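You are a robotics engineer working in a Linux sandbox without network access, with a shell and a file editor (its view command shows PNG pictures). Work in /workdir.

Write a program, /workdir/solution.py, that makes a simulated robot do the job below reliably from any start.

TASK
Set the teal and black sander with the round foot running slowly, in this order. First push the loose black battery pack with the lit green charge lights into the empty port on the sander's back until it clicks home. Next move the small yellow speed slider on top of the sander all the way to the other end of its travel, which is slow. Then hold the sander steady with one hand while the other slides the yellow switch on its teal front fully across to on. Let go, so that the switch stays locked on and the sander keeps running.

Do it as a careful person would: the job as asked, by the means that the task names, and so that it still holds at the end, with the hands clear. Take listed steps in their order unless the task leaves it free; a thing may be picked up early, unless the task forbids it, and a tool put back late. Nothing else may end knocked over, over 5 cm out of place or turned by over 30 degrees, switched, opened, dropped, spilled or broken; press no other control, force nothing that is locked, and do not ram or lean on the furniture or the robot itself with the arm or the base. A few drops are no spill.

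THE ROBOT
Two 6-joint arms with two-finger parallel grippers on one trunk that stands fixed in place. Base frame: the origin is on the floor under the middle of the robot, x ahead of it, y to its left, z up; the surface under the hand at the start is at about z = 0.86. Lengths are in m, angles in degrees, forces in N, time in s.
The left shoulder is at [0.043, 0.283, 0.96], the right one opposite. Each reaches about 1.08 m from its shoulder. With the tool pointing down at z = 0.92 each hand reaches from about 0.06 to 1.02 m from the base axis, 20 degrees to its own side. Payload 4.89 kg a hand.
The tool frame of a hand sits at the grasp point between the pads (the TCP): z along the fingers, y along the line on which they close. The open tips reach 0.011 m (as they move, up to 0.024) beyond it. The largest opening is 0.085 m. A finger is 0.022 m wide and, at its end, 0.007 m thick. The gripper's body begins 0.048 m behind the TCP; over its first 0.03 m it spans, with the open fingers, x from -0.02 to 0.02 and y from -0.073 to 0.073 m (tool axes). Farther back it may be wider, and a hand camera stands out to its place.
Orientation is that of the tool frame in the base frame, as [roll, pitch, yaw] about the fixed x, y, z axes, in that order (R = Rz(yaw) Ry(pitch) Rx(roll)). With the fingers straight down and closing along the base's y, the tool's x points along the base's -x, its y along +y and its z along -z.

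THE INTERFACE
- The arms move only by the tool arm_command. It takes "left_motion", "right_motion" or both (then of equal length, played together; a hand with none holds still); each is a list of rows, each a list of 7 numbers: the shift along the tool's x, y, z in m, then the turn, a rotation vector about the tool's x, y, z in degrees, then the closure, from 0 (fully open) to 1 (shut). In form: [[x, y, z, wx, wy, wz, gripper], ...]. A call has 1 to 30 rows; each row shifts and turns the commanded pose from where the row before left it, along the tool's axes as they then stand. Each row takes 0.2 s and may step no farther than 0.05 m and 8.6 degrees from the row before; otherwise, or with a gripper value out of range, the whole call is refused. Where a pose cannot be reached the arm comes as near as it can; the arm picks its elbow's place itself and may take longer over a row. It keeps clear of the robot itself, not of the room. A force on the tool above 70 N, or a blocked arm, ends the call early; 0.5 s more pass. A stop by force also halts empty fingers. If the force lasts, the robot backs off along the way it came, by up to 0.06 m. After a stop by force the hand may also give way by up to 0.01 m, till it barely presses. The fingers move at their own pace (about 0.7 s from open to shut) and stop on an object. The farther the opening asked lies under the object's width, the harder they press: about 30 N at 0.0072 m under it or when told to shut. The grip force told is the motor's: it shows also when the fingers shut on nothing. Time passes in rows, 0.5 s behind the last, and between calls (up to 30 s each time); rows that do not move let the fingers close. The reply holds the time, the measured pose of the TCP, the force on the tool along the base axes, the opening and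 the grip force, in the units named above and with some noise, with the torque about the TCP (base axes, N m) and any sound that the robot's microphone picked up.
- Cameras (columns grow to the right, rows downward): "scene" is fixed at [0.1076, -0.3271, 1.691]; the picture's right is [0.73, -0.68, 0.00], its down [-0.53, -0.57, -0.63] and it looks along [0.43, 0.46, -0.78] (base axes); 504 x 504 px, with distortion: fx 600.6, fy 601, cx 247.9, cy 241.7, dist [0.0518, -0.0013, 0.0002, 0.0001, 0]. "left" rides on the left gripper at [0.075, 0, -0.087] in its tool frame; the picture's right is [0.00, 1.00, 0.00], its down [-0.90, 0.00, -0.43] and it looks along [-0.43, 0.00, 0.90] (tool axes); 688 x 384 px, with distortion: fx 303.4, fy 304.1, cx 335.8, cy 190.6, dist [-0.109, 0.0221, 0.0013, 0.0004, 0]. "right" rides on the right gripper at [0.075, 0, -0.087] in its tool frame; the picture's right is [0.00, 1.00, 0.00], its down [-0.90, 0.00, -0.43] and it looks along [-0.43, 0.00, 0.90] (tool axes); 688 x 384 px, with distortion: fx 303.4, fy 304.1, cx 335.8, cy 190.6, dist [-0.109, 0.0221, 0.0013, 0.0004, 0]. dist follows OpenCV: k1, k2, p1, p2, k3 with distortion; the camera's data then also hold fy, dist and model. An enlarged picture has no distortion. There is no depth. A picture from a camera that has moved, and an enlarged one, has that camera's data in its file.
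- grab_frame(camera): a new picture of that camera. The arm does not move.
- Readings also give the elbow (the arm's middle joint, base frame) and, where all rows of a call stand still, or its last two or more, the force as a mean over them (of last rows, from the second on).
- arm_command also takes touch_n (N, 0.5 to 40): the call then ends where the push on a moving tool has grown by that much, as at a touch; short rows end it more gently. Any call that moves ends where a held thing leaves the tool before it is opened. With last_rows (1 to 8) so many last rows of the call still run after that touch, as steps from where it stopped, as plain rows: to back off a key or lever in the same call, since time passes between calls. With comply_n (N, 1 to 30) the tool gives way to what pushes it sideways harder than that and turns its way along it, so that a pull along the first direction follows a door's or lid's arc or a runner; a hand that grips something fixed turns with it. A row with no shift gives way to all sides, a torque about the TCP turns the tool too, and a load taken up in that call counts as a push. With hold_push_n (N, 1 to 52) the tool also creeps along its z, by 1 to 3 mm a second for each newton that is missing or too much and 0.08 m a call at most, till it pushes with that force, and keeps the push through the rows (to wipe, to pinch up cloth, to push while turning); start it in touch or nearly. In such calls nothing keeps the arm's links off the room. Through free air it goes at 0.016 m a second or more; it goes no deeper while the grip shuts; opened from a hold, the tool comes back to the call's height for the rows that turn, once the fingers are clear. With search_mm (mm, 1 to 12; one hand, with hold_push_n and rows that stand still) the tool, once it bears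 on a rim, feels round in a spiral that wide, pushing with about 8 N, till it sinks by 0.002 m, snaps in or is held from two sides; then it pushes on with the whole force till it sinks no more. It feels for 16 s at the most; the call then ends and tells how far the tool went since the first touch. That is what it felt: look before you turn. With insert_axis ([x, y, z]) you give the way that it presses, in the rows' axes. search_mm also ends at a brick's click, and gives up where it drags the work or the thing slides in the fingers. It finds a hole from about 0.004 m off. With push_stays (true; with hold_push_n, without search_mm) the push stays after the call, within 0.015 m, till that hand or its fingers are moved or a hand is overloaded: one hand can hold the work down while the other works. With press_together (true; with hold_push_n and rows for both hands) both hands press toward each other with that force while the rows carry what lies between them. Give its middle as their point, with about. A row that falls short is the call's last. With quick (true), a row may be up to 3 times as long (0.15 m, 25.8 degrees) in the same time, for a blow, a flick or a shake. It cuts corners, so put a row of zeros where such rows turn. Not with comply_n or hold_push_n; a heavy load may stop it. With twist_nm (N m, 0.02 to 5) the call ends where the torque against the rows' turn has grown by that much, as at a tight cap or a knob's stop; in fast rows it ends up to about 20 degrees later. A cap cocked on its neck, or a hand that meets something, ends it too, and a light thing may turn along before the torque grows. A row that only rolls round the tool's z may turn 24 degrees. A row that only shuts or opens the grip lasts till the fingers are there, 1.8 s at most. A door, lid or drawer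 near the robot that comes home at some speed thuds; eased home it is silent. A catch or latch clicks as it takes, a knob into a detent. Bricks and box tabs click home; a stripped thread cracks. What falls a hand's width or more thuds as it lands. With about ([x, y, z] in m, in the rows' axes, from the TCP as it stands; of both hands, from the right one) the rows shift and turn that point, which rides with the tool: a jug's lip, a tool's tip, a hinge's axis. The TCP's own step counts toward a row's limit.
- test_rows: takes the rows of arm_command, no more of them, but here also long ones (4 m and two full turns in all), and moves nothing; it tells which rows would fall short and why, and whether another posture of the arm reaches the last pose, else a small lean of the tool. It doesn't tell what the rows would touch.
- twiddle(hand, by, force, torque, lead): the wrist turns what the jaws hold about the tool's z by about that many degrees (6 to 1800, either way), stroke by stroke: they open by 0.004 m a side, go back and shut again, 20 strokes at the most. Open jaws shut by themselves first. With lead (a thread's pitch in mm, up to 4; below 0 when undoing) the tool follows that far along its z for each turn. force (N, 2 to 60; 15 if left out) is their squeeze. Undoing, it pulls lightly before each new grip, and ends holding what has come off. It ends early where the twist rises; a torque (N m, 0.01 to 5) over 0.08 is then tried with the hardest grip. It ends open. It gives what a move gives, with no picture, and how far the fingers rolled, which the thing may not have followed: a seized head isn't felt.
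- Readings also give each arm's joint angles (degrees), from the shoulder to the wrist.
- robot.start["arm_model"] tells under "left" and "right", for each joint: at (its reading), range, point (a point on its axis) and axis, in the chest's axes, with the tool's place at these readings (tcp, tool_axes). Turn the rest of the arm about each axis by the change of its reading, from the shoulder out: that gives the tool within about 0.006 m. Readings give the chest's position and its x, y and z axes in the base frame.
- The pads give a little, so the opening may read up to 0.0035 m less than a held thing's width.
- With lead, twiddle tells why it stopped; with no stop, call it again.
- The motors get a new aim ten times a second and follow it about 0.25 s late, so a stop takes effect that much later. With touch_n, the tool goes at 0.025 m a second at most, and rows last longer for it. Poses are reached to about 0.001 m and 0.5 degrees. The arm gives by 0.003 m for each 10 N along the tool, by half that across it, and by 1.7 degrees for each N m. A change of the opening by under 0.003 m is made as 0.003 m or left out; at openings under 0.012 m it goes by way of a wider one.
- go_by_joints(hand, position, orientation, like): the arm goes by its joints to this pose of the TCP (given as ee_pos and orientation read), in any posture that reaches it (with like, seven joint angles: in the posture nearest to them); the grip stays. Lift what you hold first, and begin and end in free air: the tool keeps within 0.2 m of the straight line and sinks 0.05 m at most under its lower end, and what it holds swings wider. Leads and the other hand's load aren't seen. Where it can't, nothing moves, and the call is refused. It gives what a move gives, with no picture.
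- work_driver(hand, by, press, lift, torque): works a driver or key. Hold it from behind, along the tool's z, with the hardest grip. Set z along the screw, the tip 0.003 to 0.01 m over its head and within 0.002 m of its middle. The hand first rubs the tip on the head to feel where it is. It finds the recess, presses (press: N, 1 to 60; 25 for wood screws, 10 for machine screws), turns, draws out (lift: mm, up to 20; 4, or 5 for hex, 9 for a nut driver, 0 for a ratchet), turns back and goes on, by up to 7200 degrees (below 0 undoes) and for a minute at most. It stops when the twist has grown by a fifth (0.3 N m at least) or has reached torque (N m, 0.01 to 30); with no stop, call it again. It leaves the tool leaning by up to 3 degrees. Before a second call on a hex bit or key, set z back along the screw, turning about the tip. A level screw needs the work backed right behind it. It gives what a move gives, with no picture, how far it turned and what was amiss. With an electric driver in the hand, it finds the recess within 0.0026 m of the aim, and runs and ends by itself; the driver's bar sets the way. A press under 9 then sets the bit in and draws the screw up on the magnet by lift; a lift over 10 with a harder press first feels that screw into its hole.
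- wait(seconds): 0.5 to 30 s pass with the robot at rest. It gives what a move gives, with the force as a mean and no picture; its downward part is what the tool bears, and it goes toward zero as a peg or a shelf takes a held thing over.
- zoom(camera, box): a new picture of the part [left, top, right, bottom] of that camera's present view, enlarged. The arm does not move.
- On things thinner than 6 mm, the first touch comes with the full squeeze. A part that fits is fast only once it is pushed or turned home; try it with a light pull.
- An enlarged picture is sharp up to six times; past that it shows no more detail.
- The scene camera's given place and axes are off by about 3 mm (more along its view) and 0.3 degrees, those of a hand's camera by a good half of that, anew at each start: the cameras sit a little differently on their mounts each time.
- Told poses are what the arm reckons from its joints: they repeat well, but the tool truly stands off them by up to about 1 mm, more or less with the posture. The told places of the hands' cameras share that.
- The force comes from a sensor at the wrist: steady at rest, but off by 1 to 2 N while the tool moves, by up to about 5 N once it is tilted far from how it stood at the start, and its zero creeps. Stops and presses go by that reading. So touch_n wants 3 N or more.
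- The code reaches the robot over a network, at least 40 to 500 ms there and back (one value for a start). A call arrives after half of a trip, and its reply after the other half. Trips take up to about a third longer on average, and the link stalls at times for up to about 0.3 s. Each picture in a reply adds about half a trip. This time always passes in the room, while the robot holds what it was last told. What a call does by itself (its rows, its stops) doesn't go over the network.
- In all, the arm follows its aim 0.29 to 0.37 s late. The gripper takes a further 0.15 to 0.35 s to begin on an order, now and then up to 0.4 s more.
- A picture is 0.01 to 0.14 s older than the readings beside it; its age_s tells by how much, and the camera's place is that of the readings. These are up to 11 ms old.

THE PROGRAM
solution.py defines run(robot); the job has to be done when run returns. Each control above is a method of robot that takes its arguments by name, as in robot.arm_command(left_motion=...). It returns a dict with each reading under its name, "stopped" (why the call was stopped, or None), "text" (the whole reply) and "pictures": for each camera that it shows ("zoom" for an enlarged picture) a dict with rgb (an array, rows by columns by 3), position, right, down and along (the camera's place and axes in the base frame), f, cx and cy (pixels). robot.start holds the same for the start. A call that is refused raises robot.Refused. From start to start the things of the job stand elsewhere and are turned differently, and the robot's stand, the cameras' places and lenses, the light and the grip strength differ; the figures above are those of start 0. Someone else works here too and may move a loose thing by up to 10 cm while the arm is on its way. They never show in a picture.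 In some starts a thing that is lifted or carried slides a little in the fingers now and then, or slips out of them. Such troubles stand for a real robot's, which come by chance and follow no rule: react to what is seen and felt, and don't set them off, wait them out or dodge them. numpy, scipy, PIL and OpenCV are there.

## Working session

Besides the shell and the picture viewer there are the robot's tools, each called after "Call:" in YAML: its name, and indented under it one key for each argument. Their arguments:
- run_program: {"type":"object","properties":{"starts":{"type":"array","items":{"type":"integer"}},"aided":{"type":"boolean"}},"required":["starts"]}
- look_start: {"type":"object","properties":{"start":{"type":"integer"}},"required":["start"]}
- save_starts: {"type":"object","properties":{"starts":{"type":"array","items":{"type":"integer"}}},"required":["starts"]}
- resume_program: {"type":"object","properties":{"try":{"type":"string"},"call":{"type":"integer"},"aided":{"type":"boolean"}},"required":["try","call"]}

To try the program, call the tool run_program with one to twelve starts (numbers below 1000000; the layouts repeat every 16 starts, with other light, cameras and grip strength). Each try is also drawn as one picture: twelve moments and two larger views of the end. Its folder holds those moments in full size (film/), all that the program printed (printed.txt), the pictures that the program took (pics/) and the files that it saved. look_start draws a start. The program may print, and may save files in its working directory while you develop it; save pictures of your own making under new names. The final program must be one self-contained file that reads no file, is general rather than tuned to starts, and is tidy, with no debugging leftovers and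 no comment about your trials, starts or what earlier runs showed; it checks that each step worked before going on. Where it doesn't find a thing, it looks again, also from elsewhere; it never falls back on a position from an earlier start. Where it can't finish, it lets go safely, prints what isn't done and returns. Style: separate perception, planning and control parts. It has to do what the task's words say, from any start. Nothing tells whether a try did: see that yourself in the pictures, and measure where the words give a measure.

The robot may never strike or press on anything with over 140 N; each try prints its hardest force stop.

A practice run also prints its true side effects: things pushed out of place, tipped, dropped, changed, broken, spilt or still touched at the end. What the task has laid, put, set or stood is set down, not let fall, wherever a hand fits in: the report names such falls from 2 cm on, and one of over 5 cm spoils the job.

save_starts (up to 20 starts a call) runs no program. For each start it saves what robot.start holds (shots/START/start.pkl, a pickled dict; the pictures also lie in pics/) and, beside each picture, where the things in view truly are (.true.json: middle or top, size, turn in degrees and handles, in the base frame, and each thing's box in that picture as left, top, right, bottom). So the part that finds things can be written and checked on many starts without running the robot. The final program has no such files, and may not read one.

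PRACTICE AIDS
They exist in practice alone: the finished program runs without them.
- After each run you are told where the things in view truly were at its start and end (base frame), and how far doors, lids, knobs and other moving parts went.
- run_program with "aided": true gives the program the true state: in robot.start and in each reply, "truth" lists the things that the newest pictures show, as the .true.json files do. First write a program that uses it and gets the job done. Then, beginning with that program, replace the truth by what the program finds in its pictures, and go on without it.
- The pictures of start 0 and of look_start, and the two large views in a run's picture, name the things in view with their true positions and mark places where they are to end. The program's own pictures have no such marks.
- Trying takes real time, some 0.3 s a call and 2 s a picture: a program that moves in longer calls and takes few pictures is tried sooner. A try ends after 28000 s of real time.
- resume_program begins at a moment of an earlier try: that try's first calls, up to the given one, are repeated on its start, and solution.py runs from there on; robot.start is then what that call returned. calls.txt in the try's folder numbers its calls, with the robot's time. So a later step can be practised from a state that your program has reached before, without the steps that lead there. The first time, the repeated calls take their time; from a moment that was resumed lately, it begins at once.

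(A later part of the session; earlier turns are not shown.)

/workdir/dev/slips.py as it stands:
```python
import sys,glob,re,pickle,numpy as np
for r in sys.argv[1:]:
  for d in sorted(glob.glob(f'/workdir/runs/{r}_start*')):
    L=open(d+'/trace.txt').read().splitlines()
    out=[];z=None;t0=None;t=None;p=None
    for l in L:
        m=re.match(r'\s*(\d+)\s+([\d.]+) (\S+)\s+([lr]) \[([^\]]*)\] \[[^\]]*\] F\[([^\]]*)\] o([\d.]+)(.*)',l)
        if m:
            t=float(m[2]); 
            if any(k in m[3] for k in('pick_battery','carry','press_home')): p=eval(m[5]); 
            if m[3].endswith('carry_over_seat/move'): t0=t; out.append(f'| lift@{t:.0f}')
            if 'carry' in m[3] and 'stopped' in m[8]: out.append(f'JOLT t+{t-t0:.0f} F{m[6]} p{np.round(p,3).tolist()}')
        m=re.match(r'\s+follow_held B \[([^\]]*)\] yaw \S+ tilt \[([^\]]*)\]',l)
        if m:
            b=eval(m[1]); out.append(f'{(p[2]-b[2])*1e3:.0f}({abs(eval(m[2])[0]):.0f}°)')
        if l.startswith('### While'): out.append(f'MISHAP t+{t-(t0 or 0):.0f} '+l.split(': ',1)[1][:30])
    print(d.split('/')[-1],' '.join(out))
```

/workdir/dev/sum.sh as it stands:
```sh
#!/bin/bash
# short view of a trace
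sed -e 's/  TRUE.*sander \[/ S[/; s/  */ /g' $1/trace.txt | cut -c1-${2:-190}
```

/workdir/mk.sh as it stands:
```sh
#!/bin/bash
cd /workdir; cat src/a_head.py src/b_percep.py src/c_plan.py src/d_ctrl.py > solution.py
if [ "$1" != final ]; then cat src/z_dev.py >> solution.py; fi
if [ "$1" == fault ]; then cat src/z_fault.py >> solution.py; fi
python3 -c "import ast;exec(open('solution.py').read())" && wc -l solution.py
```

```bash
cd /workdir; for d in runs/031_start*; do echo $d; grep -E "follow_held|clearance [0-9-]|###" $d/trace.txt | sed -E 's/.*follow_held B.*tilt (\[[^]]*\]).*sup ([0-9.]+)/s\2/; s/ +clearance /c/' | tr '\n' ' '; echo; done; python3 dev/slips.py 031; dev/sum.sh runs/031_start2005 | sed -n 15,70p
```

```text
runs/031_start101
s0.82 s0.89 c17.8 s0.89 c17.8 s0.89 c17.0 s0.89 c17.1 s0.89 c17.3 s0.88 c18.3 s0.83 c17.3 s0.83 c17.4 s0.82 c17.0 s0.87 c17.6 s0.87 c17.3 s0.86 c17.5 s0.88 c17.9 s0.88 c17.2 s0.87 s0.87 ### The sander runs slowly. 
runs/031_start130405
s0.82 s0.89 c17.3 s0.89 c17.9 s0.88 c16.5 s0.89 c18.0 s0.88 c16.7 s0.88 c17.9 s0.83 c16.6 s0.85 c17.7 s0.86 c17.7 s0.85 c17.2 s0.87 c17.2 s0.87 c18.0 s0.87 c16.8 s0.88 c17.2 s0.87 s0.85 ### The sander runs slowly. 
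runs/031_start2001
s0.82 s0.89 c17.6 s0.88 c17.8 s0.88 c17.6 s0.86 c18.0 s0.86 c17.1 s0.88 c18.6 s0.84 c17.2 s0.85 c17.4 s0.86 c18.0 s0.90 c18.5 s0.94 s0.86 ### The sander runs slowly. 
runs/031_start2002
s0.81 s0.88 c17.7 s0.87 c18.5 ### While pushing the battery home: the battery does not hang free in the hand s0.81 s0.87 c18.1 ### While pushing the battery home: the battery does not hang free in the hand s0.80 s0.86 c17.7 s0.85 c17.5 s0.85 c18.3 s0.83 c17.6 s0.84 c17.6 s0.84 c17.5 s0.88 c17.8 s0.86 c17.8 s0.94 s0.82 ### The sander runs slowly. 
runs/031_start2005
s0.82 s0.89 c17.9 s0.89 c18.1 s0.89 c17.8 s0.89 c18.1 s0.87 c17.4 s0.86 c14.2 s0.82 c13.4 s0.81 c10.8 s0.80 c11.0 s0.82 c11.7 s0.85 c11.7 s0.84 c11.6 s0.85 c12.0 s0.82 c5.8 ### While pushing the battery home: the battery has slid down in the hand s0.82 s0.89 c17.5 s0.88 c17.7 s0.88 s0.86 ### The sander runs slowly. 
runs/031_start2013
s0.82 s0.87 c18.0 s0.88 c17.9 s0.89 c17.1 s0.86 c17.5 s0.86 c18.8 s0.86 c17.5 s0.83 c18.3 s0.85 c17.0 s0.85 c17.4 s0.91 c18.2 s0.94 s0.90 ### The sander runs slowly. 
031_start101 11(0°) | lift@35 11(0°) 11(0°) 11(0°) 11(0°) 11(0°) 11(0°) 11(0°) 11(0°) 11(0°) 11(0°) 11(0°) 11(0°) 11(0°) 11(0°) 11(0°) 12(0°)
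031_start130405 11(0°) | lift@31 11(0°) 11(0°) 11(0°) 11(0°) 11(1°) 11(0°) 11(0°) 11(0°) 11(1°) 11(0°) 11(0°) 11(0°) 11(0°) 11(0°) 11(0°) 12(0°)
031_start2001 12(0°) | lift@29 11(0°) 11(0°) 12(1°) 11(0°) 11(0°) 11(0°) 12(0°) 11(0°) 11(0°) 11(0°) 12(0°) 12(0°)
031_start2002 11(0°) | lift@31 11(0°) 11(0°) JOLT t+5 F-0.1, -0.8, 0.6 p[0.422, -0.042, 0.912] MISHAP t+5 the battery does not hang free 12(0°) | lift@75 12(0°) JOLT t+3 F-0.1, -1.3, 1.3 p[0.435, -0.057, 0.912] MISHAP t+3 the battery does not hang free 11(0°) | lift@115 11(0°) 11(0°) 11(0°) 12(0°) 11(0°) 12(0°) 12(0°) 11(0°) 11(0°) 12(0°)
031_start2005 11(0°) | lift@34 11(0°) 11(0°) 11(0°) 11(0°) 11(0°) 15(0°) 15(1°) 18(1°) 18(0°) 18(0°) 18(0°) 17(0°) 18(0°) 23(0°) MISHAP t+39 the battery has slid down in t 12(0°) | lift@116 12(0°) 11(0°) 12(0°) 12(0°)
031_start2013 11(0°) | lift@26 11(0°) 11(1°) 12(0°) 11(0°) 11(0°) 12(0°) 11(0°) 11(1°) 11(0°) 11(0°) 11(0°) 18(0°)
 10 28.5 pick_battery/grip_battery/move l [0.4001, 0.0498, 0.8933] [-179.9, 0.0, 180.0] F[0.1, -0.2, 0.4] o0.0851 
 11 30.6 pick_battery/grip_battery/set_opening l [0.4, 0.0499, 0.8934] [179.9, -0.1, -179.9] F[-0.2, -0.2, 0.7] o0.0619 
 12 PICTURE left seat_battery/pick_battery/view S[0.639, 0.067, 0.929] -70.0 t0 pack [0.4, 0.05, 0.882] 90.0 t0 slider 0.014 switch 0.0
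 follow_held B [0.3996, 0.0497, 0.8821] yaw 0.18 tilt [0.0, -0.0] k [0.0, 0.0] (False, False) sup 0.82
 13 PICTURE right carry_over_seat/glance_at_sander/view S[0.639, 0.067, 0.929] -70.0 t0 pack [0.4, 0.05, 0.882] 90.0 t0 slider 0.014 switch 0.0
 follow S [0.6074, 0.0556, 0.8591] yaw 20.39 tilt [-0.0, 0.0] k [-7.2, 6.3] (True, True) sup 0.85
 14 33.5 seat_battery/carry_over_seat/move l [0.4, 0.0502, 0.9112] [179.9, -0.1, -180.0] F[-0.1, -0.1, -3.8] o0.0619 
 15 PICTURE left carry_over_seat/check_clearance/view S[0.639, 0.067, 0.929] -70.0 t0 pack [0.4, 0.05, 0.9] 90.0 t0 slider 0.014 switch 0.0
 follow_held B [0.3993, 0.0499, 0.9] yaw 0.17 tilt [-0.1, -0.0] k [0.0, 0.0] (False, False) sup 0.89
 clearance 17.9
 16 36.7 carry_over_seat/carry/feel l [0.4088, 0.0138, 0.9113] [-180.0, -0.1, -159.4] F[-0.1, 0.2, -3.5] o0.0619 
 17 PICTURE left carry_over_seat/check_clearance/view S[0.639, 0.067, 0.929] -70.0 t0 pack [0.409, 0.014, 0.9] 111.0 t0 slider 0.014 switch 0.0
 follow_held B [0.408, 0.0133, 0.9003] yaw 20.79 tilt [-0.1, -0.1] k [0.0, 0.0] (False, False) sup 0.89
 clearance 18.1
 18 39.8 carry_over_seat/carry/feel l [0.4236, -0.0192, 0.9112] [-180.0, 0.2, -159.0] F[-0.2, -0.1, -3.5] o0.0619 
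 19 PICTURE left carry_over_seat/check_clearance/view S[0.639, 0.067, 0.929] -70.0 t0 pack [0.423, -0.019, 0.9] 111.0 t0 slider 0.014 switch 0.0
 follow_held B [0.4227, -0.0198, 0.9] yaw 21.20 tilt [0.2, -0.1] k [0.0, 0.0] (False, False) sup 0.89
 clearance 17.8
 20 42.9 carry_over_seat/carry/feel l [0.4432, -0.0487, 0.9116] [-180.0, 0.2, -159.0] F[-0.1, -0.4, -3.5] o0.0619 
 21 PICTURE left carry_over_seat/check_clearance/view S[0.639, 0.067, 0.929] -70.0 t0 pack [0.443, -0.048, 0.9] 111.0 t0 slider 0.014 switch 0.0
 follow_held B [0.4427, -0.049, 0.9003] yaw 21.21 tilt [0.2, -0.1] k [0.0, 0.0] (False, False) sup 0.89
 clearance 18.1
 22 46.0 carry_over_seat/carry/feel l [0.4673, -0.0729, 0.9108] [179.9, -0.3, -159.0] F[-0.0, -0.1, -3.3] o0.0619 
 23 PICTURE left carry_over_seat/check_clearance/view S[0.639, 0.067, 0.929] -70.0 t0 pack [0.467, -0.073, 0.9] 111.0 t0 slider 0.014 switch 0.0
 follow_held B [0.4667, -0.0736, 0.8996] yaw 21.19 tilt [-0.3, -0.0] k [0.0, 0.0] (False, False) sup 0.87
 clearance 17.4
 24 49.0 carry_over_seat/carry/feel l [0.4958, -0.0931, 0.9119] [180.0, 0.2, -159.5] F[-0.1, 0.1, -3.6] o0.0619 
 25 PICTURE left carry_over_seat/check_clearance/view S[0.639, 0.067, 0.929] -70.0 t0 pack [0.496, -0.093, 0.897] 111.0 t0 slider 0.014 switch 0.0
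 follow_held B [0.4951, -0.0937, 0.8966] yaw 20.69 tilt [0.5, -0.1] k [0.0, 0.0] (False, False) sup 0.86
 clearance 14.2
 26 51.9 carry_over_seat/carry/feel l [0.5248, -0.1059, 0.9113] [179.9, 0.1, -158.9] F[-0.1, 0.0, -3.5] o0.0619 
 27 PICTURE left carry_over_seat/check_clearance/view S[0.639, 0.067, 0.929] -70.0 t0 pack [0.525, -0.106, 0.896] 111.0 t0 slider 0.014 switch 0.0
 follow_held B [0.5242, -0.1065, 0.8959] yaw 21.28 tilt [0.7, 0.0] k [0.0, 0.0] (False, False) sup 0.82
 clearance 13.4
 28 54.9 carry_over_seat/carry/feel l [0.5571, -0.1135, 0.9112] [-179.7, 0.0, -159.4] F[0.2, -0.1, -3.5] o0.0619 
 29 PICTURE left carry_over_seat/check_clearance/view S[0.639, 0.067, 0.929] -70.0 t0 pack [0.557, -0.113, 0.894] 111.0 t0 slider 0.014 switch 0.0
 follow_held B [0.5564, -0.1141, 0.8934] yaw 20.78 tilt [0.6, -0.4] k [0.0, 0.0] (False, False) sup 0.81
 clearance 10.8
 30 57.9 carry_over_seat/carry/feel l [0.5886, -0.1155, 0.911] [179.9, 0.0, -159.1] F[-0.0, 0.0, -3.3] o0.0619 
 31 PICTURE left carry_over_seat/check_clearance/view S[0.639, 0.067, 0.929] -70.0 t0 pack [0.588, -0.115, 0.893] 111.0 t0 slider 0.014 switch 0.0
 follow_held B [0.5878, -0.1164, 0.8933] yaw 21.13 tilt [0.4, 0.1] k [0.0, 0.0] (False, False) sup 0.80
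 clearance 11.0
 32 60.8 carry_over_seat/carry/feel l [0.618, -0.1118, 0.9116] [179.9, 0.0, -159.1] F[-0.3, -0.3, -3.4] o0.0619 
 33 PICTURE left carry_over_seat/check_clearance/view S[0.639, 0.067, 0.929] -70.0 t0 pack [0.618, -0.112, 0.894] 111.0 t0 slider 0.014 switch 0.0
 follow_held B [0.6171, -0.1123, 0.8939] yaw 21.10 tilt [0.2, 0.1] k [0.0, 0.0] (False, False) sup 0.82
 clearance 11.7
 34 63.6 carry_over_seat/carry/feel l [0.6468, -0.1026, 0.9115] [179.9, 0.0, -159.1] F[-0.3, -0.4, -3.3] o0.0619 
 35 PICTURE left carry_over_seat/check_clearance/view S[0.639, 0.067, 0.929] -70.0 t0 pack [0.647, -0.102, 0.894] 111.0 t0 slider 0.014 switch 0.0
 follow_held B [0.6461, -0.1031, 0.8939] yaw 21.09 tilt [0.2, 0.1] k [0.0, 0.0] (False, False) sup 0.85
 clearance 11.7
 36 66.5 carry_over_seat/carry/feel l [0.6721, -0.0894, 0.9112] [179.9, 0.0, -159.1] F[-0.3, -0.4, -3.5] o0.0619 
 37 PICTURE left carry_over_seat/check_clearance/view S[0.639, 0.067, 0.929] -70.0 t0 pack [0.672, -0.089, 0.894] 111.0 t0 slider 0.014 switch 0.0
 follow_held B [0.6712, -0.0899, 0.8938] yaw 21.07 tilt [0.2, 0.1] k [0.0, 0.0] (False, False) sup 0.84
 clearance 11.6
 38 69.3 carry_over_seat/carry/feel l [0.6946, -0.0717, 0.9118] [-179.8, -0.2, -159.4] F[-0.1, -0.5, -3.7] o0.0619 
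 39 PICTURE left carry_over_seat/check_clearance/view S[0.639, 0.067, 0.929] -70.0 t0 pack [0.694, -0.072, 0.894] 111.0 t0 slider 0.014 switch 0.0
```

```bash
cd /workdir; ./mk.sh final; cp solution.py solution_final_b.py; awk 'length>100' solution.py | wc -l; grep -nE "open\(|pickle|truth|/workdir" solution.py; python3 -m pyflakes solution.py 2>&1 | head
```

```text
1071 solution.py
0
python3.13: No module named pyflakes
```

Call:
run_program:
  starts: [3008,3009,3010,3011,3012,3013,3014,3015,3016,3017,3018,3019]

```text
start 3008: the program ran to its end; ended at 178 s after 96 calls; force stops 0; side effects: none; picture: runs/032_start3008/film.png
truly, at the start (base frame, m): sander middle [0.583, -0.009, 0.929], turned -85.0 degrees; sander speed slider middle [0.573, -0.017, 1.002], slid to 0.014 (shut 0.0, open 0.014); sander switch middle [0.507, -0.008, 0.947], slid to 0.0 (shut 0.0, open 0.014); new sanding disc middle [0.55, -0.19, 0.861], turned 90.0 degrees; varnished door middle [0.625, 0.335, 0.869], turned 90.0 degrees; new sanding disc middle [0.7, -0.19, 0.861], turned 90.0 degrees; used sanding disc middle [0.55, -0.012, 0.861], turned 95.0 degrees; battery pack middle [0.35, 0.0, 0.882], turned 90.0 degrees
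truly, at the end (base frame, m): sander middle [0.583, -0.01, 0.929], turned -84.0 degrees; sander speed slider middle [0.572, -0.005, 1.002], slid to 0.0 (shut 0.0, open 0.014); sander switch middle [0.509, -0.025, 0.947], slid to 0.014 (shut 0.0, open 0.014); varnished door middle [0.625, 0.335, 0.869], turned 90.0 degrees; new sanding disc middle [0.55, -0.19, 0.861], turned 90.0 degrees; new sanding disc middle [0.7, -0.19, 0.861], turned 90.0 degrees; battery pack middle [0.635, -0.005, 0.934], turned 96.0 degrees; used sanding disc middle [0.55, -0.014, 0.861], turned 96.0 degrees
truly, parts that move: sander speed slider slides from 0 (shut) to 14 (open) mm: 14 at the start, -0 to 14 on the way, 0 at the end; sander switch slides from 0 (shut) to 14 (open) mm: 0 at the start, 0 to 14 on the way, 14 at the end
The sander runs slowly.

start 3009: the program ran to its end; ended at 177 s after 93 calls; force stops 0; side effects: none; picture: runs/032_start3009/film.png
truly, at the start (base frame, m): sander middle [0.634, 0.04, 0.929], turned -110.0 degrees; sander speed slider middle [0.621, 0.037, 1.002], slid to 0.014 (shut 0.0, open 0.014); sander switch middle [0.566, 0.073, 0.947], slid to 0.0 (shut 0.0, open 0.014); battery pack middle [0.4, 0.05, 0.882], turned 90.0 degrees; used sanding disc middle [0.603, 0.051, 0.861], turned 70.0 degrees; varnished door middle [0.675, 0.385, 0.869], turned 90.0 degrees; new sanding disc middle [0.6, -0.14, 0.861], turned 90.0 degrees; heat gun switch middle [0.9, 0.07, 1.044], slid to 0.0 (shut 0.0, open 0.024)
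truly, at the end (base frame, m): sander middle [0.634, 0.04, 0.929], turned -110.0 degrees; sander speed slider middle [0.626, 0.05, 1.002], slid to 0.0 (shut 0.0, open 0.014); sander switch middle [0.561, 0.059, 0.947], slid to 0.014 (shut 0.0, open 0.014); varnished door middle [0.675, 0.385, 0.869], turned 90.0 degrees; new sanding disc middle [0.6, -0.14, 0.861], turned 90.0 degrees; used sanding disc middle [0.603, 0.051, 0.861], turned 70.0 degrees; battery pack middle [0.683, 0.022, 0.934], turned 70.0 degrees
truly, parts that move: sander speed slider slides from 0 (shut) to 14 (open) mm: 14 at the start, -0 to 14 on the way, 0 at the end; sander switch slides from 0 (shut) to 14 (open) mm: 0 at the start, 0 to 14 on the way, 14 at the end; heat gun switch slides from 0 (shut) to 24 (open) mm: 0 at the start, 0 to 0 on the way, 0 at the end
The sander runs slowly.

start 3010: the program ran to its end; ended at 198 s after 95 calls; force stops 0; side effects: none; picture: runs/032_start3010/film.png
truly, at the start (base frame, m): sander middle [0.649, 0.029, 0.929], turned -101.0 degrees; sander speed slider middle [0.637, 0.024, 1.002], slid to 0.014 (shut 0.0, open 0.014); sander switch middle [0.577, 0.05, 0.947], slid to 0.0 (shut 0.0, open 0.014); battery pack middle [0.4, 0.0, 0.882], turned 90.0 degrees; new sanding disc middle [0.6, -0.19, 0.861], turned 90.0 degrees; varnished door middle [0.675, 0.335, 0.869], turned 90.0 degrees; used sanding disc middle [0.617, 0.035, 0.861], turned 79.0 degrees; new sanding disc middle [0.75, -0.19, 0.861], turned 90.0 degrees
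truly, at the end (base frame, m): sander middle [0.65, 0.028, 0.929], turned -101.0 degrees; sander speed slider middle [0.64, 0.037, 1.002], slid to 0.0 (shut 0.0, open 0.014); sander switch middle [0.574, 0.035, 0.947], slid to 0.014 (shut 0.0, open 0.014); new sanding disc middle [0.6, -0.19, 0.861], turned 90.0 degrees; varnished door middle [0.675, 0.335, 0.869], turned 90.0 degrees
truly, parts that move: sander speed slider slides from 0 (shut) to 14 (open) mm: 14 at the start, -0 to 14 on the way, 0 at the end; sander switch slides from 0 (shut) to 14 (open) mm: 0 at the start, 0 to 14 on the way, 14 at the end; heat gun switch slides from 0 (shut) to 24 (open) mm: 0 at the start, 0 to 0 on the way, 0 at the end
The sander runs slowly.

start 3011: the program ran to its end; ended at 167 s after 97 calls; force stops 0; side effects: none; picture: runs/032_start3011/film.png
truly, at the start (base frame, m): sander middle [0.64, -0.011, 0.929], turned -82.0 degrees; sander speed slider middle [0.63, -0.019, 1.002], slid to 0.014 (shut 0.0, open 0.014); sander switch middle [0.564, -0.015, 0.947], slid to 0.0 (shut 0.0, open 0.014); new sanding disc middle [0.6, -0.19, 0.861], turned 90.0 degrees; new sanding disc middle [0.75, -0.19, 0.861], turned 90.0 degrees; varnished door middle [0.675, 0.335, 0.869], turned 90.0 degrees; battery pack middle [0.4, 0.0, 0.882], turned 90.0 degrees
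truly, at the end (base frame, m): sander middle [0.64, -0.011, 0.929], turned -81.0 degrees; sander speed slider middle [0.628, -0.006, 1.002], slid to 0.0 (shut 0.0, open 0.014); sander switch middle [0.566, -0.029, 0.947], slid to 0.014 (shut 0.0, open 0.014); new sanding disc middle [0.6, -0.19, 0.861], turned 90.0 degrees; varnished door middle [0.675, 0.335, 0.869], turned 90.0 degrees
truly, parts that move: sander speed slider slides from 0 (shut) to 14 (open) mm: 14 at the start, -0 to 14 on the way, 0 at the end; sander switch slides from 0 (shut) to 14 (open) mm: 0 at the start, 0 to 14 on the way, 14 at the end; heat gun switch slides from 0 (shut) to 24 (open) mm: 0 at the start, 0 to 0 on the way, 0 at the end
The sander runs slowly.

start 3012: the program ran to its end; ended at 182 s after 95 calls; force stops 0; side effects: none; picture: runs/032_start3012/film.png
truly, at the start (base frame, m): sander middle [0.695, -0.009, 0.929], turned -106.0 degrees; sander speed slider middle [0.682, -0.013, 1.002], slid to 0.014 (shut 0.0, open 0.014); sander switch middle [0.624, 0.018, 0.947], slid to 0.0 (shut 0.0, open 0.014); battery pack middle [0.45, 0.0, 0.882], turned 90.0 degrees; new sanding disc middle [0.65, -0.19, 0.861], turned 90.0 degrees; used sanding disc middle [0.663, 0.0, 0.861], turned 74.0 degrees; varnished door middle [0.725, 0.335, 0.869], turned 90.0 degrees; new sanding disc middle [0.8, -0.19, 0.861], turned 90.0 degrees
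truly, at the end (base frame, m): sander middle [0.695, -0.01, 0.929], turned -106.0 degrees; sander speed slider middle [0.686, 0.0, 1.002], slid to 0.0 (shut 0.0, open 0.014); sander switch middle [0.62, 0.004, 0.947], slid to 0.014 (shut 0.0, open 0.014); new sanding disc middle [0.65, -0.19, 0.861], turned 90.0 degrees; varnished door middle [0.725, 0.335, 0.869], turned 90.0 degrees
truly, parts that move: sander speed slider slides from 0 (shut) to 14 (open) mm: 14 at the start, -0 to 14 on the way, 0 at the end; sander switch slides from 0 (shut) to 14 (open) mm: 0 at the start, 0 to 14 on the way, 14 at the end
The sander runs slowly.

start 3013: the program ran to its end; ended at 188 s after 99 calls; force stops 0; side effects: none; picture: runs/032_start3013/film.png
truly, at the start (base frame, m): sander middle [0.639, 0.067, 0.929], turned -70.0 degrees; sander speed slider middle [0.631, 0.056, 1.002], slid to 0.014 (shut 0.0, open 0.014); sander switch middle [0.566, 0.047, 0.947], slid to 0.0 (shut 0.0, open 0.014); new sanding disc middle [0.6, -0.14, 0.861], turned 90.0 degrees; varnished door middle [0.675, 0.385, 0.869], turned 90.0 degrees; new sanding disc middle [0.75, -0.14, 0.861], turned 90.0 degrees; battery pack middle [0.4, 0.05, 0.882], turned 90.0 degrees; used sanding disc middle [0.608, 0.055, 0.861], turned 110.0 degrees
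truly, at the end (base frame, m): sander middle [0.639, 0.066, 0.929], turned -69.0 degrees; sander speed slider middle [0.626, 0.069, 1.002], slid to 0.0 (shut 0.0, open 0.014); sander switch middle [0.571, 0.033, 0.947], slid to 0.014 (shut 0.0, open 0.014); varnished door middle [0.675, 0.385, 0.869], turned 90.0 degrees; new sanding disc middle [0.6, -0.14, 0.861], turned 90.0 degrees; battery pack middle [0.688, 0.085, 0.934], turned 111.0 degrees; used sanding disc middle [0.608, 0.055, 0.861], turned 111.0 degrees
truly, parts that move: sander speed slider slides from 0 (shut) to 14 (open) mm: 14 at the start, -0 to 14 on the way, 0 at the end; sander switch slides from 0 (shut) to 14 (open) mm: 0 at the start, 0 to 14 on the way, 14 at the end
The sander runs slowly.

start 3014: the program ran to its end; ended at 206 s after 101 calls; force stops 0; side effects: none; picture: runs/032_start3014/film.png
truly, at the start (base frame, m): sander middle [0.631, 0.001, 0.929], turned -59.0 degrees; sander speed slider middle [0.626, -0.011, 1.002], slid to 0.014 (shut 0.0, open 0.014); sander switch middle [0.563, -0.032, 0.947], slid to 0.0 (shut 0.0, open 0.014); new sanding disc middle [0.6, -0.19, 0.861], turned 90.0 degrees; battery pack middle [0.4, 0.0, 0.882], turned 90.0 degrees; varnished door middle [0.675, 0.335, 0.869], turned 90.0 degrees; new sanding disc middle [0.75, -0.19, 0.861], turned 90.0 degrees; used sanding disc middle [0.603, -0.016, 0.861], turned 121.0 degrees; heat gun middle [0.875, 0.008, 0.949], turned -65.0 degrees
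truly, at the end (base frame, m): sander middle [0.631, 0.001, 0.929], turned -59.0 degrees; sander speed slider middle [0.618, 0.002, 1.002], slid to 0.0 (shut 0.0, open 0.014); sander switch middle [0.57, -0.044, 0.947], slid to 0.014 (shut 0.0, open 0.014); new sanding disc middle [0.6, -0.19, 0.861], turned 90.0 degrees; varnished door middle [0.675, 0.335, 0.869], turned 90.0 degrees; battery pack middle [0.676, 0.028, 0.934], turned 121.0 degrees
truly, parts that move: sander speed slider slides from 0 (shut) to 14 (open) mm: 14 at the start, -0 to 14 on the way, 0 at the end; sander switch slides from 0 (shut) to 14 (open) mm: 0 at the start, 0 to 14 on the way, 14 at the end; heat gun switch slides from 0 (shut) to 24 (open) mm: 0 at the start, 0 to 0 on the way, 0 at the end
The sander runs slowly.

start 3015: the program ran to its end; ended at 179 s after 90 calls; force stops 0; side effects: none; picture: runs/032_start3015/film.png
truly, at the start (base frame, m): sander middle [0.588, -0.065, 0.929], turned -112.0 degrees; sander speed slider middle [0.575, -0.068, 1.002], slid to 0.014 (shut 0.0, open 0.014); sander switch middle [0.52, -0.031, 0.947], slid to 0.0 (shut 0.0, open 0.014); new sanding disc middle [0.55, -0.24, 0.861], turned 90.0 degrees; battery pack middle [0.35, -0.05, 0.882], turned 90.0 degrees; used sanding disc middle [0.557, -0.053, 0.861], turned 68.0 degrees; new sanding disc middle [0.7, -0.24, 0.861], turned 90.0 degrees; varnished door middle [0.625, 0.285, 0.869], turned 90.0 degrees; heat gun switch middle [0.85, -0.03, 1.044], slid to 0.0 (shut 0.0, open 0.024)
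truly, at the end (base frame, m): sander middle [0.588, -0.065, 0.929], turned -111.0 degrees; sander speed slider middle [0.58, -0.055, 1.002], slid to 0.0 (shut 0.0, open 0.014); sander switch middle [0.515, -0.044, 0.947], slid to 0.014 (shut 0.0, open 0.014); new sanding disc middle [0.55, -0.24, 0.861], turned 90.0 degrees; varnished door middle [0.625, 0.285, 0.869], turned 90.0 degrees; battery pack middle [0.636, -0.084, 0.934], turned 69.0 degrees; new sanding disc middle [0.7, -0.24, 0.861], turned 90.0 degrees; used sanding disc middle [0.557, -0.053, 0.861], turned 69.0 degrees
truly, parts that move: sander speed slider slides from 0 (shut) to 14 (open) mm: 14 at the start, -0 to 14 on the way, 0 at the end; sander switch slides from 0 (shut) to 14 (open) mm: 0 at the start, 0 to 14 on the way, 14 at the end; heat gun switch slides from 0 (shut) to 24 (open) mm: 0 at the start, 0 to 0 on the way, 0 at the end
The sander runs slowly.

start 3016: the program ran to its end; ended at 209 s after 111 calls; force stops 0; side effects: none; picture: runs/032_start3016/film.png
truly, at the start (base frame, m): sander middle [0.586, -0.019, 0.929], turned -99.0 degrees; sander speed slider middle [0.574, -0.024, 1.002], slid to 0.014 (shut 0.0, open 0.014); sander switch middle [0.512, -0.001, 0.947], slid to 0.0 (shut 0.0, open 0.014); varnished door middle [0.625, 0.335, 0.869], turned 90.0 degrees; new sanding disc middle [0.55, -0.19, 0.861], turned 90.0 degrees; battery pack middle [0.35, 0.0, 0.882], turned 90.0 degrees; used sanding disc middle [0.553, -0.014, 0.861], turned 81.0 degrees
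truly, at the end (base frame, m): sander middle [0.586, -0.019, 0.929], turned -98.0 degrees; sander speed slider middle [0.576, -0.011, 1.002], slid to 0.0 (shut 0.0, open 0.014); sander switch middle [0.51, -0.016, 0.947], slid to 0.014 (shut 0.0, open 0.014); varnished door middle [0.625, 0.335, 0.869], turned 90.0 degrees; new sanding disc middle [0.55, -0.19, 0.861], turned 90.0 degrees; new sanding disc middle [0.7, -0.19, 0.861], turned 90.0 degrees; battery pack middle [0.637, -0.026, 0.934], turned 82.0 degrees; used sanding disc middle [0.553, -0.015, 0.861], turned 82.0 degrees
truly, parts that move: sander speed slider slides from 0 (shut) to 14 (open) mm: 14 at the start, -0 to 14 on the way, 0 at the end; sander switch slides from 0 (shut) to 14 (open) mm: 0 at the start, 0 to 14 on the way, 14 at the end; heat gun switch slides from 0 (shut) to 24 (open) mm: 0 at the start, 0 to 0 on the way, 0 at the end
While pushing the battery home: the battery does not hang free in the hand
The sander runs slowly.

start 3017: the program ran to its end; ended at 171 s after 97 calls; force stops 0; side effects: none; picture: runs/032_start3017/film.png
truly, at the start (base frame, m): sander middle [0.598, 0.076, 0.929], turned -84.0 degrees; sander speed slider middle [0.588, 0.068, 1.002], slid to 0.014 (shut 0.0, open 0.014); sander switch middle [0.522, 0.076, 0.947], slid to 0.0 (shut 0.0, open 0.014); new sanding disc middle [0.55, -0.14, 0.861], turned 90.0 degrees; new sanding disc middle [0.7, -0.14, 0.861], turned 90.0 degrees; varnished door middle [0.625, 0.385, 0.869], turned 90.0 degrees; used sanding disc middle [0.565, 0.073, 0.861], turned 96.0 degrees; battery pack middle [0.35, 0.05, 0.882], turned 90.0 degrees; heat gun switch middle [0.85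, 0.07, 1.044], slid to 0.0 (shut 0.0, open 0.024); heat gun middle [0.825, 0.058, 0.949], turned -65.0 degrees
truly, at the end (base frame, m): sander middle [0.598, 0.076, 0.929], turned -84.0 degrees; sander speed slider middle [0.586, 0.082, 1.002], slid to 0.0 (shut 0.0, open 0.014); sander switch middle [0.524, 0.061, 0.947], slid to 0.014 (shut 0.0, open 0.014); varnished door middle [0.625, 0.385, 0.869], turned 90.0 degrees; new sanding disc middle [0.55, -0.14, 0.861], turned 90.0 degrees; battery pack middle [0.65, 0.082, 0.934], turned 96.0 degrees; used sanding disc middle [0.565, 0.073, 0.861], turned 96.0 degrees; new sanding disc middle [0.7, -0.14, 0.861], turned 90.0 degrees
truly, parts that move: sander speed slider slides from 0 (shut) to 14 (open) mm: 14 at the start, -0 to 14 on the way, 0 at the end; sander switch slides from 0 (shut) to 14 (open) mm: 0 at the start, 0 to 14 on the way, 14 at the end; heat gun switch slides from 0 (shut) to 24 (open) mm: 0 at the start, 0 to 0 on the way, 0 at the end
The sander runs slowly.

start 3018: the program ran to its end; ended at 180 s after 94 calls; force stops 0; side effects: none; picture: runs/032_start3018/film.png
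truly, at the start (base frame, m): sander middle [0.642, -0.016, 0.929], turned -95.0 degrees; sander speed slider middle [0.63, -0.022, 1.002], slid to 0.014 (shut 0.0, open 0.014); sander switch middle [0.567, -0.003, 0.947], slid to 0.0 (shut 0.0, open 0.014); new sanding disc middle [0.6, -0.19, 0.861], turned 90.0 degrees; battery pack middle [0.4, 0.0, 0.882], turned 90.0 degrees; new sanding disc middle [0.75, -0.19, 0.861], turned 90.0 degrees; used sanding disc middle [0.609, -0.013, 0.861], turned 85.0 degrees; varnished door middle [0.675, 0.335, 0.869], turned 90.0 degrees; heat gun middle [0.875, 0.008, 0.949], turned -65.0 degrees
truly, at the end (base frame, m): sander middle [0.642, -0.016, 0.929], turned -94.0 degrees; sander speed slider middle [0.632, -0.008, 1.002], slid to 0.0 (shut 0.0, open 0.014); sander switch middle [0.566, -0.017, 0.947], slid to 0.014 (shut 0.0, open 0.014); new sanding disc middle [0.6, -0.19, 0.861], turned 90.0 degrees; varnished door middle [0.675, 0.335, 0.869], turned 90.0 degrees
truly, parts that move: sander speed slider slides from 0 (shut) to 14 (open) mm: 14 at the start, -0 to 14 on the way, 0 at the end; sander switch slides from 0 (shut) to 14 (open) mm: 0 at the start, 0 to 14 on the way, 14 at the end; heat gun switch slides from 0 (shut) to 24 (open) mm: 0 at the start, 0 to 0 on the way, 0 at the end
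The sander runs slowly.

start 3019: the program ran to its end; ended at 170 s after 93 calls; force stops 0; side effects: none; picture: runs/032_start3019/film.png
truly, at the start (base frame, m): sander middle [0.696, -0.011, 0.929], turned -92.0 degrees; sander speed slider middle [0.685, -0.018, 1.002], slid to 0.014 (shut 0.0, open 0.014); sander switch middle [0.621, -0.002, 0.947], slid to 0.0 (shut 0.0, open 0.014); new sanding disc middle [0.65, -0.19, 0.861], turned 90.0 degrees; battery pack middle [0.45, 0.0, 0.882], turned 90.0 degrees; varnished door middle [0.725, 0.335, 0.869], turned 90.0 degrees; used sanding disc middle [0.663, -0.01, 0.861], turned 88.0 degrees; new sanding disc middle [0.8, -0.19, 0.861], turned 90.0 degrees; heat gun switch middle [0.95, 0.02, 1.044], slid to 0.0 (shut 0.0, open 0.024)
truly, at the end (base frame, m): sander middle [0.696, -0.011, 0.929], turned -92.0 degrees; sander speed slider middle [0.686, -0.004, 1.002], slid to 0.0 (shut 0.0, open 0.014); sander switch middle [0.621, -0.016, 0.947], slid to 0.014 (shut 0.0, open 0.014); new sanding disc middle [0.65, -0.19, 0.861], turned 90.0 degrees; varnished door middle [0.725, 0.335, 0.869], turned 90.0 degrees
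truly, parts that move: sander speed slider slides from 0 (shut) to 14 (open) mm: 14 at the start, -0 to 14 on the way, 0 at the end; sander switch slides from 0 (shut) to 14 (open) mm: 0 at the start, 0 to 14 on the way, 14 at the end; heat gun switch slides from 0 (shut) to 24 (open) mm: 0 at the start, 0 to 0 on the way, 0 at the end
The sander runs slowly.
```

```bash
cd /workdir; F=""; for s in 3010 3011 3012 3018 3019 3016; do F="$F $(ls runs/032_start$s/film/11_*)"; done; python3 - $F <<'E'
import sys,cv2,numpy as np
ims=[]
for f in sys.argv[1:]:
    i=cv2.imread(f); i=cv2.resize(i,(504,504)); cv2.putText(i,f.split('/')[1],(4,16),0,0.55,(255,0,255),2); ims.append(i)
cv2.imwrite('v/a.png',np.vstack([np.hstack(ims[:3]),np.hstack(ims[3:])]))
E
```

```text
(no output)
```

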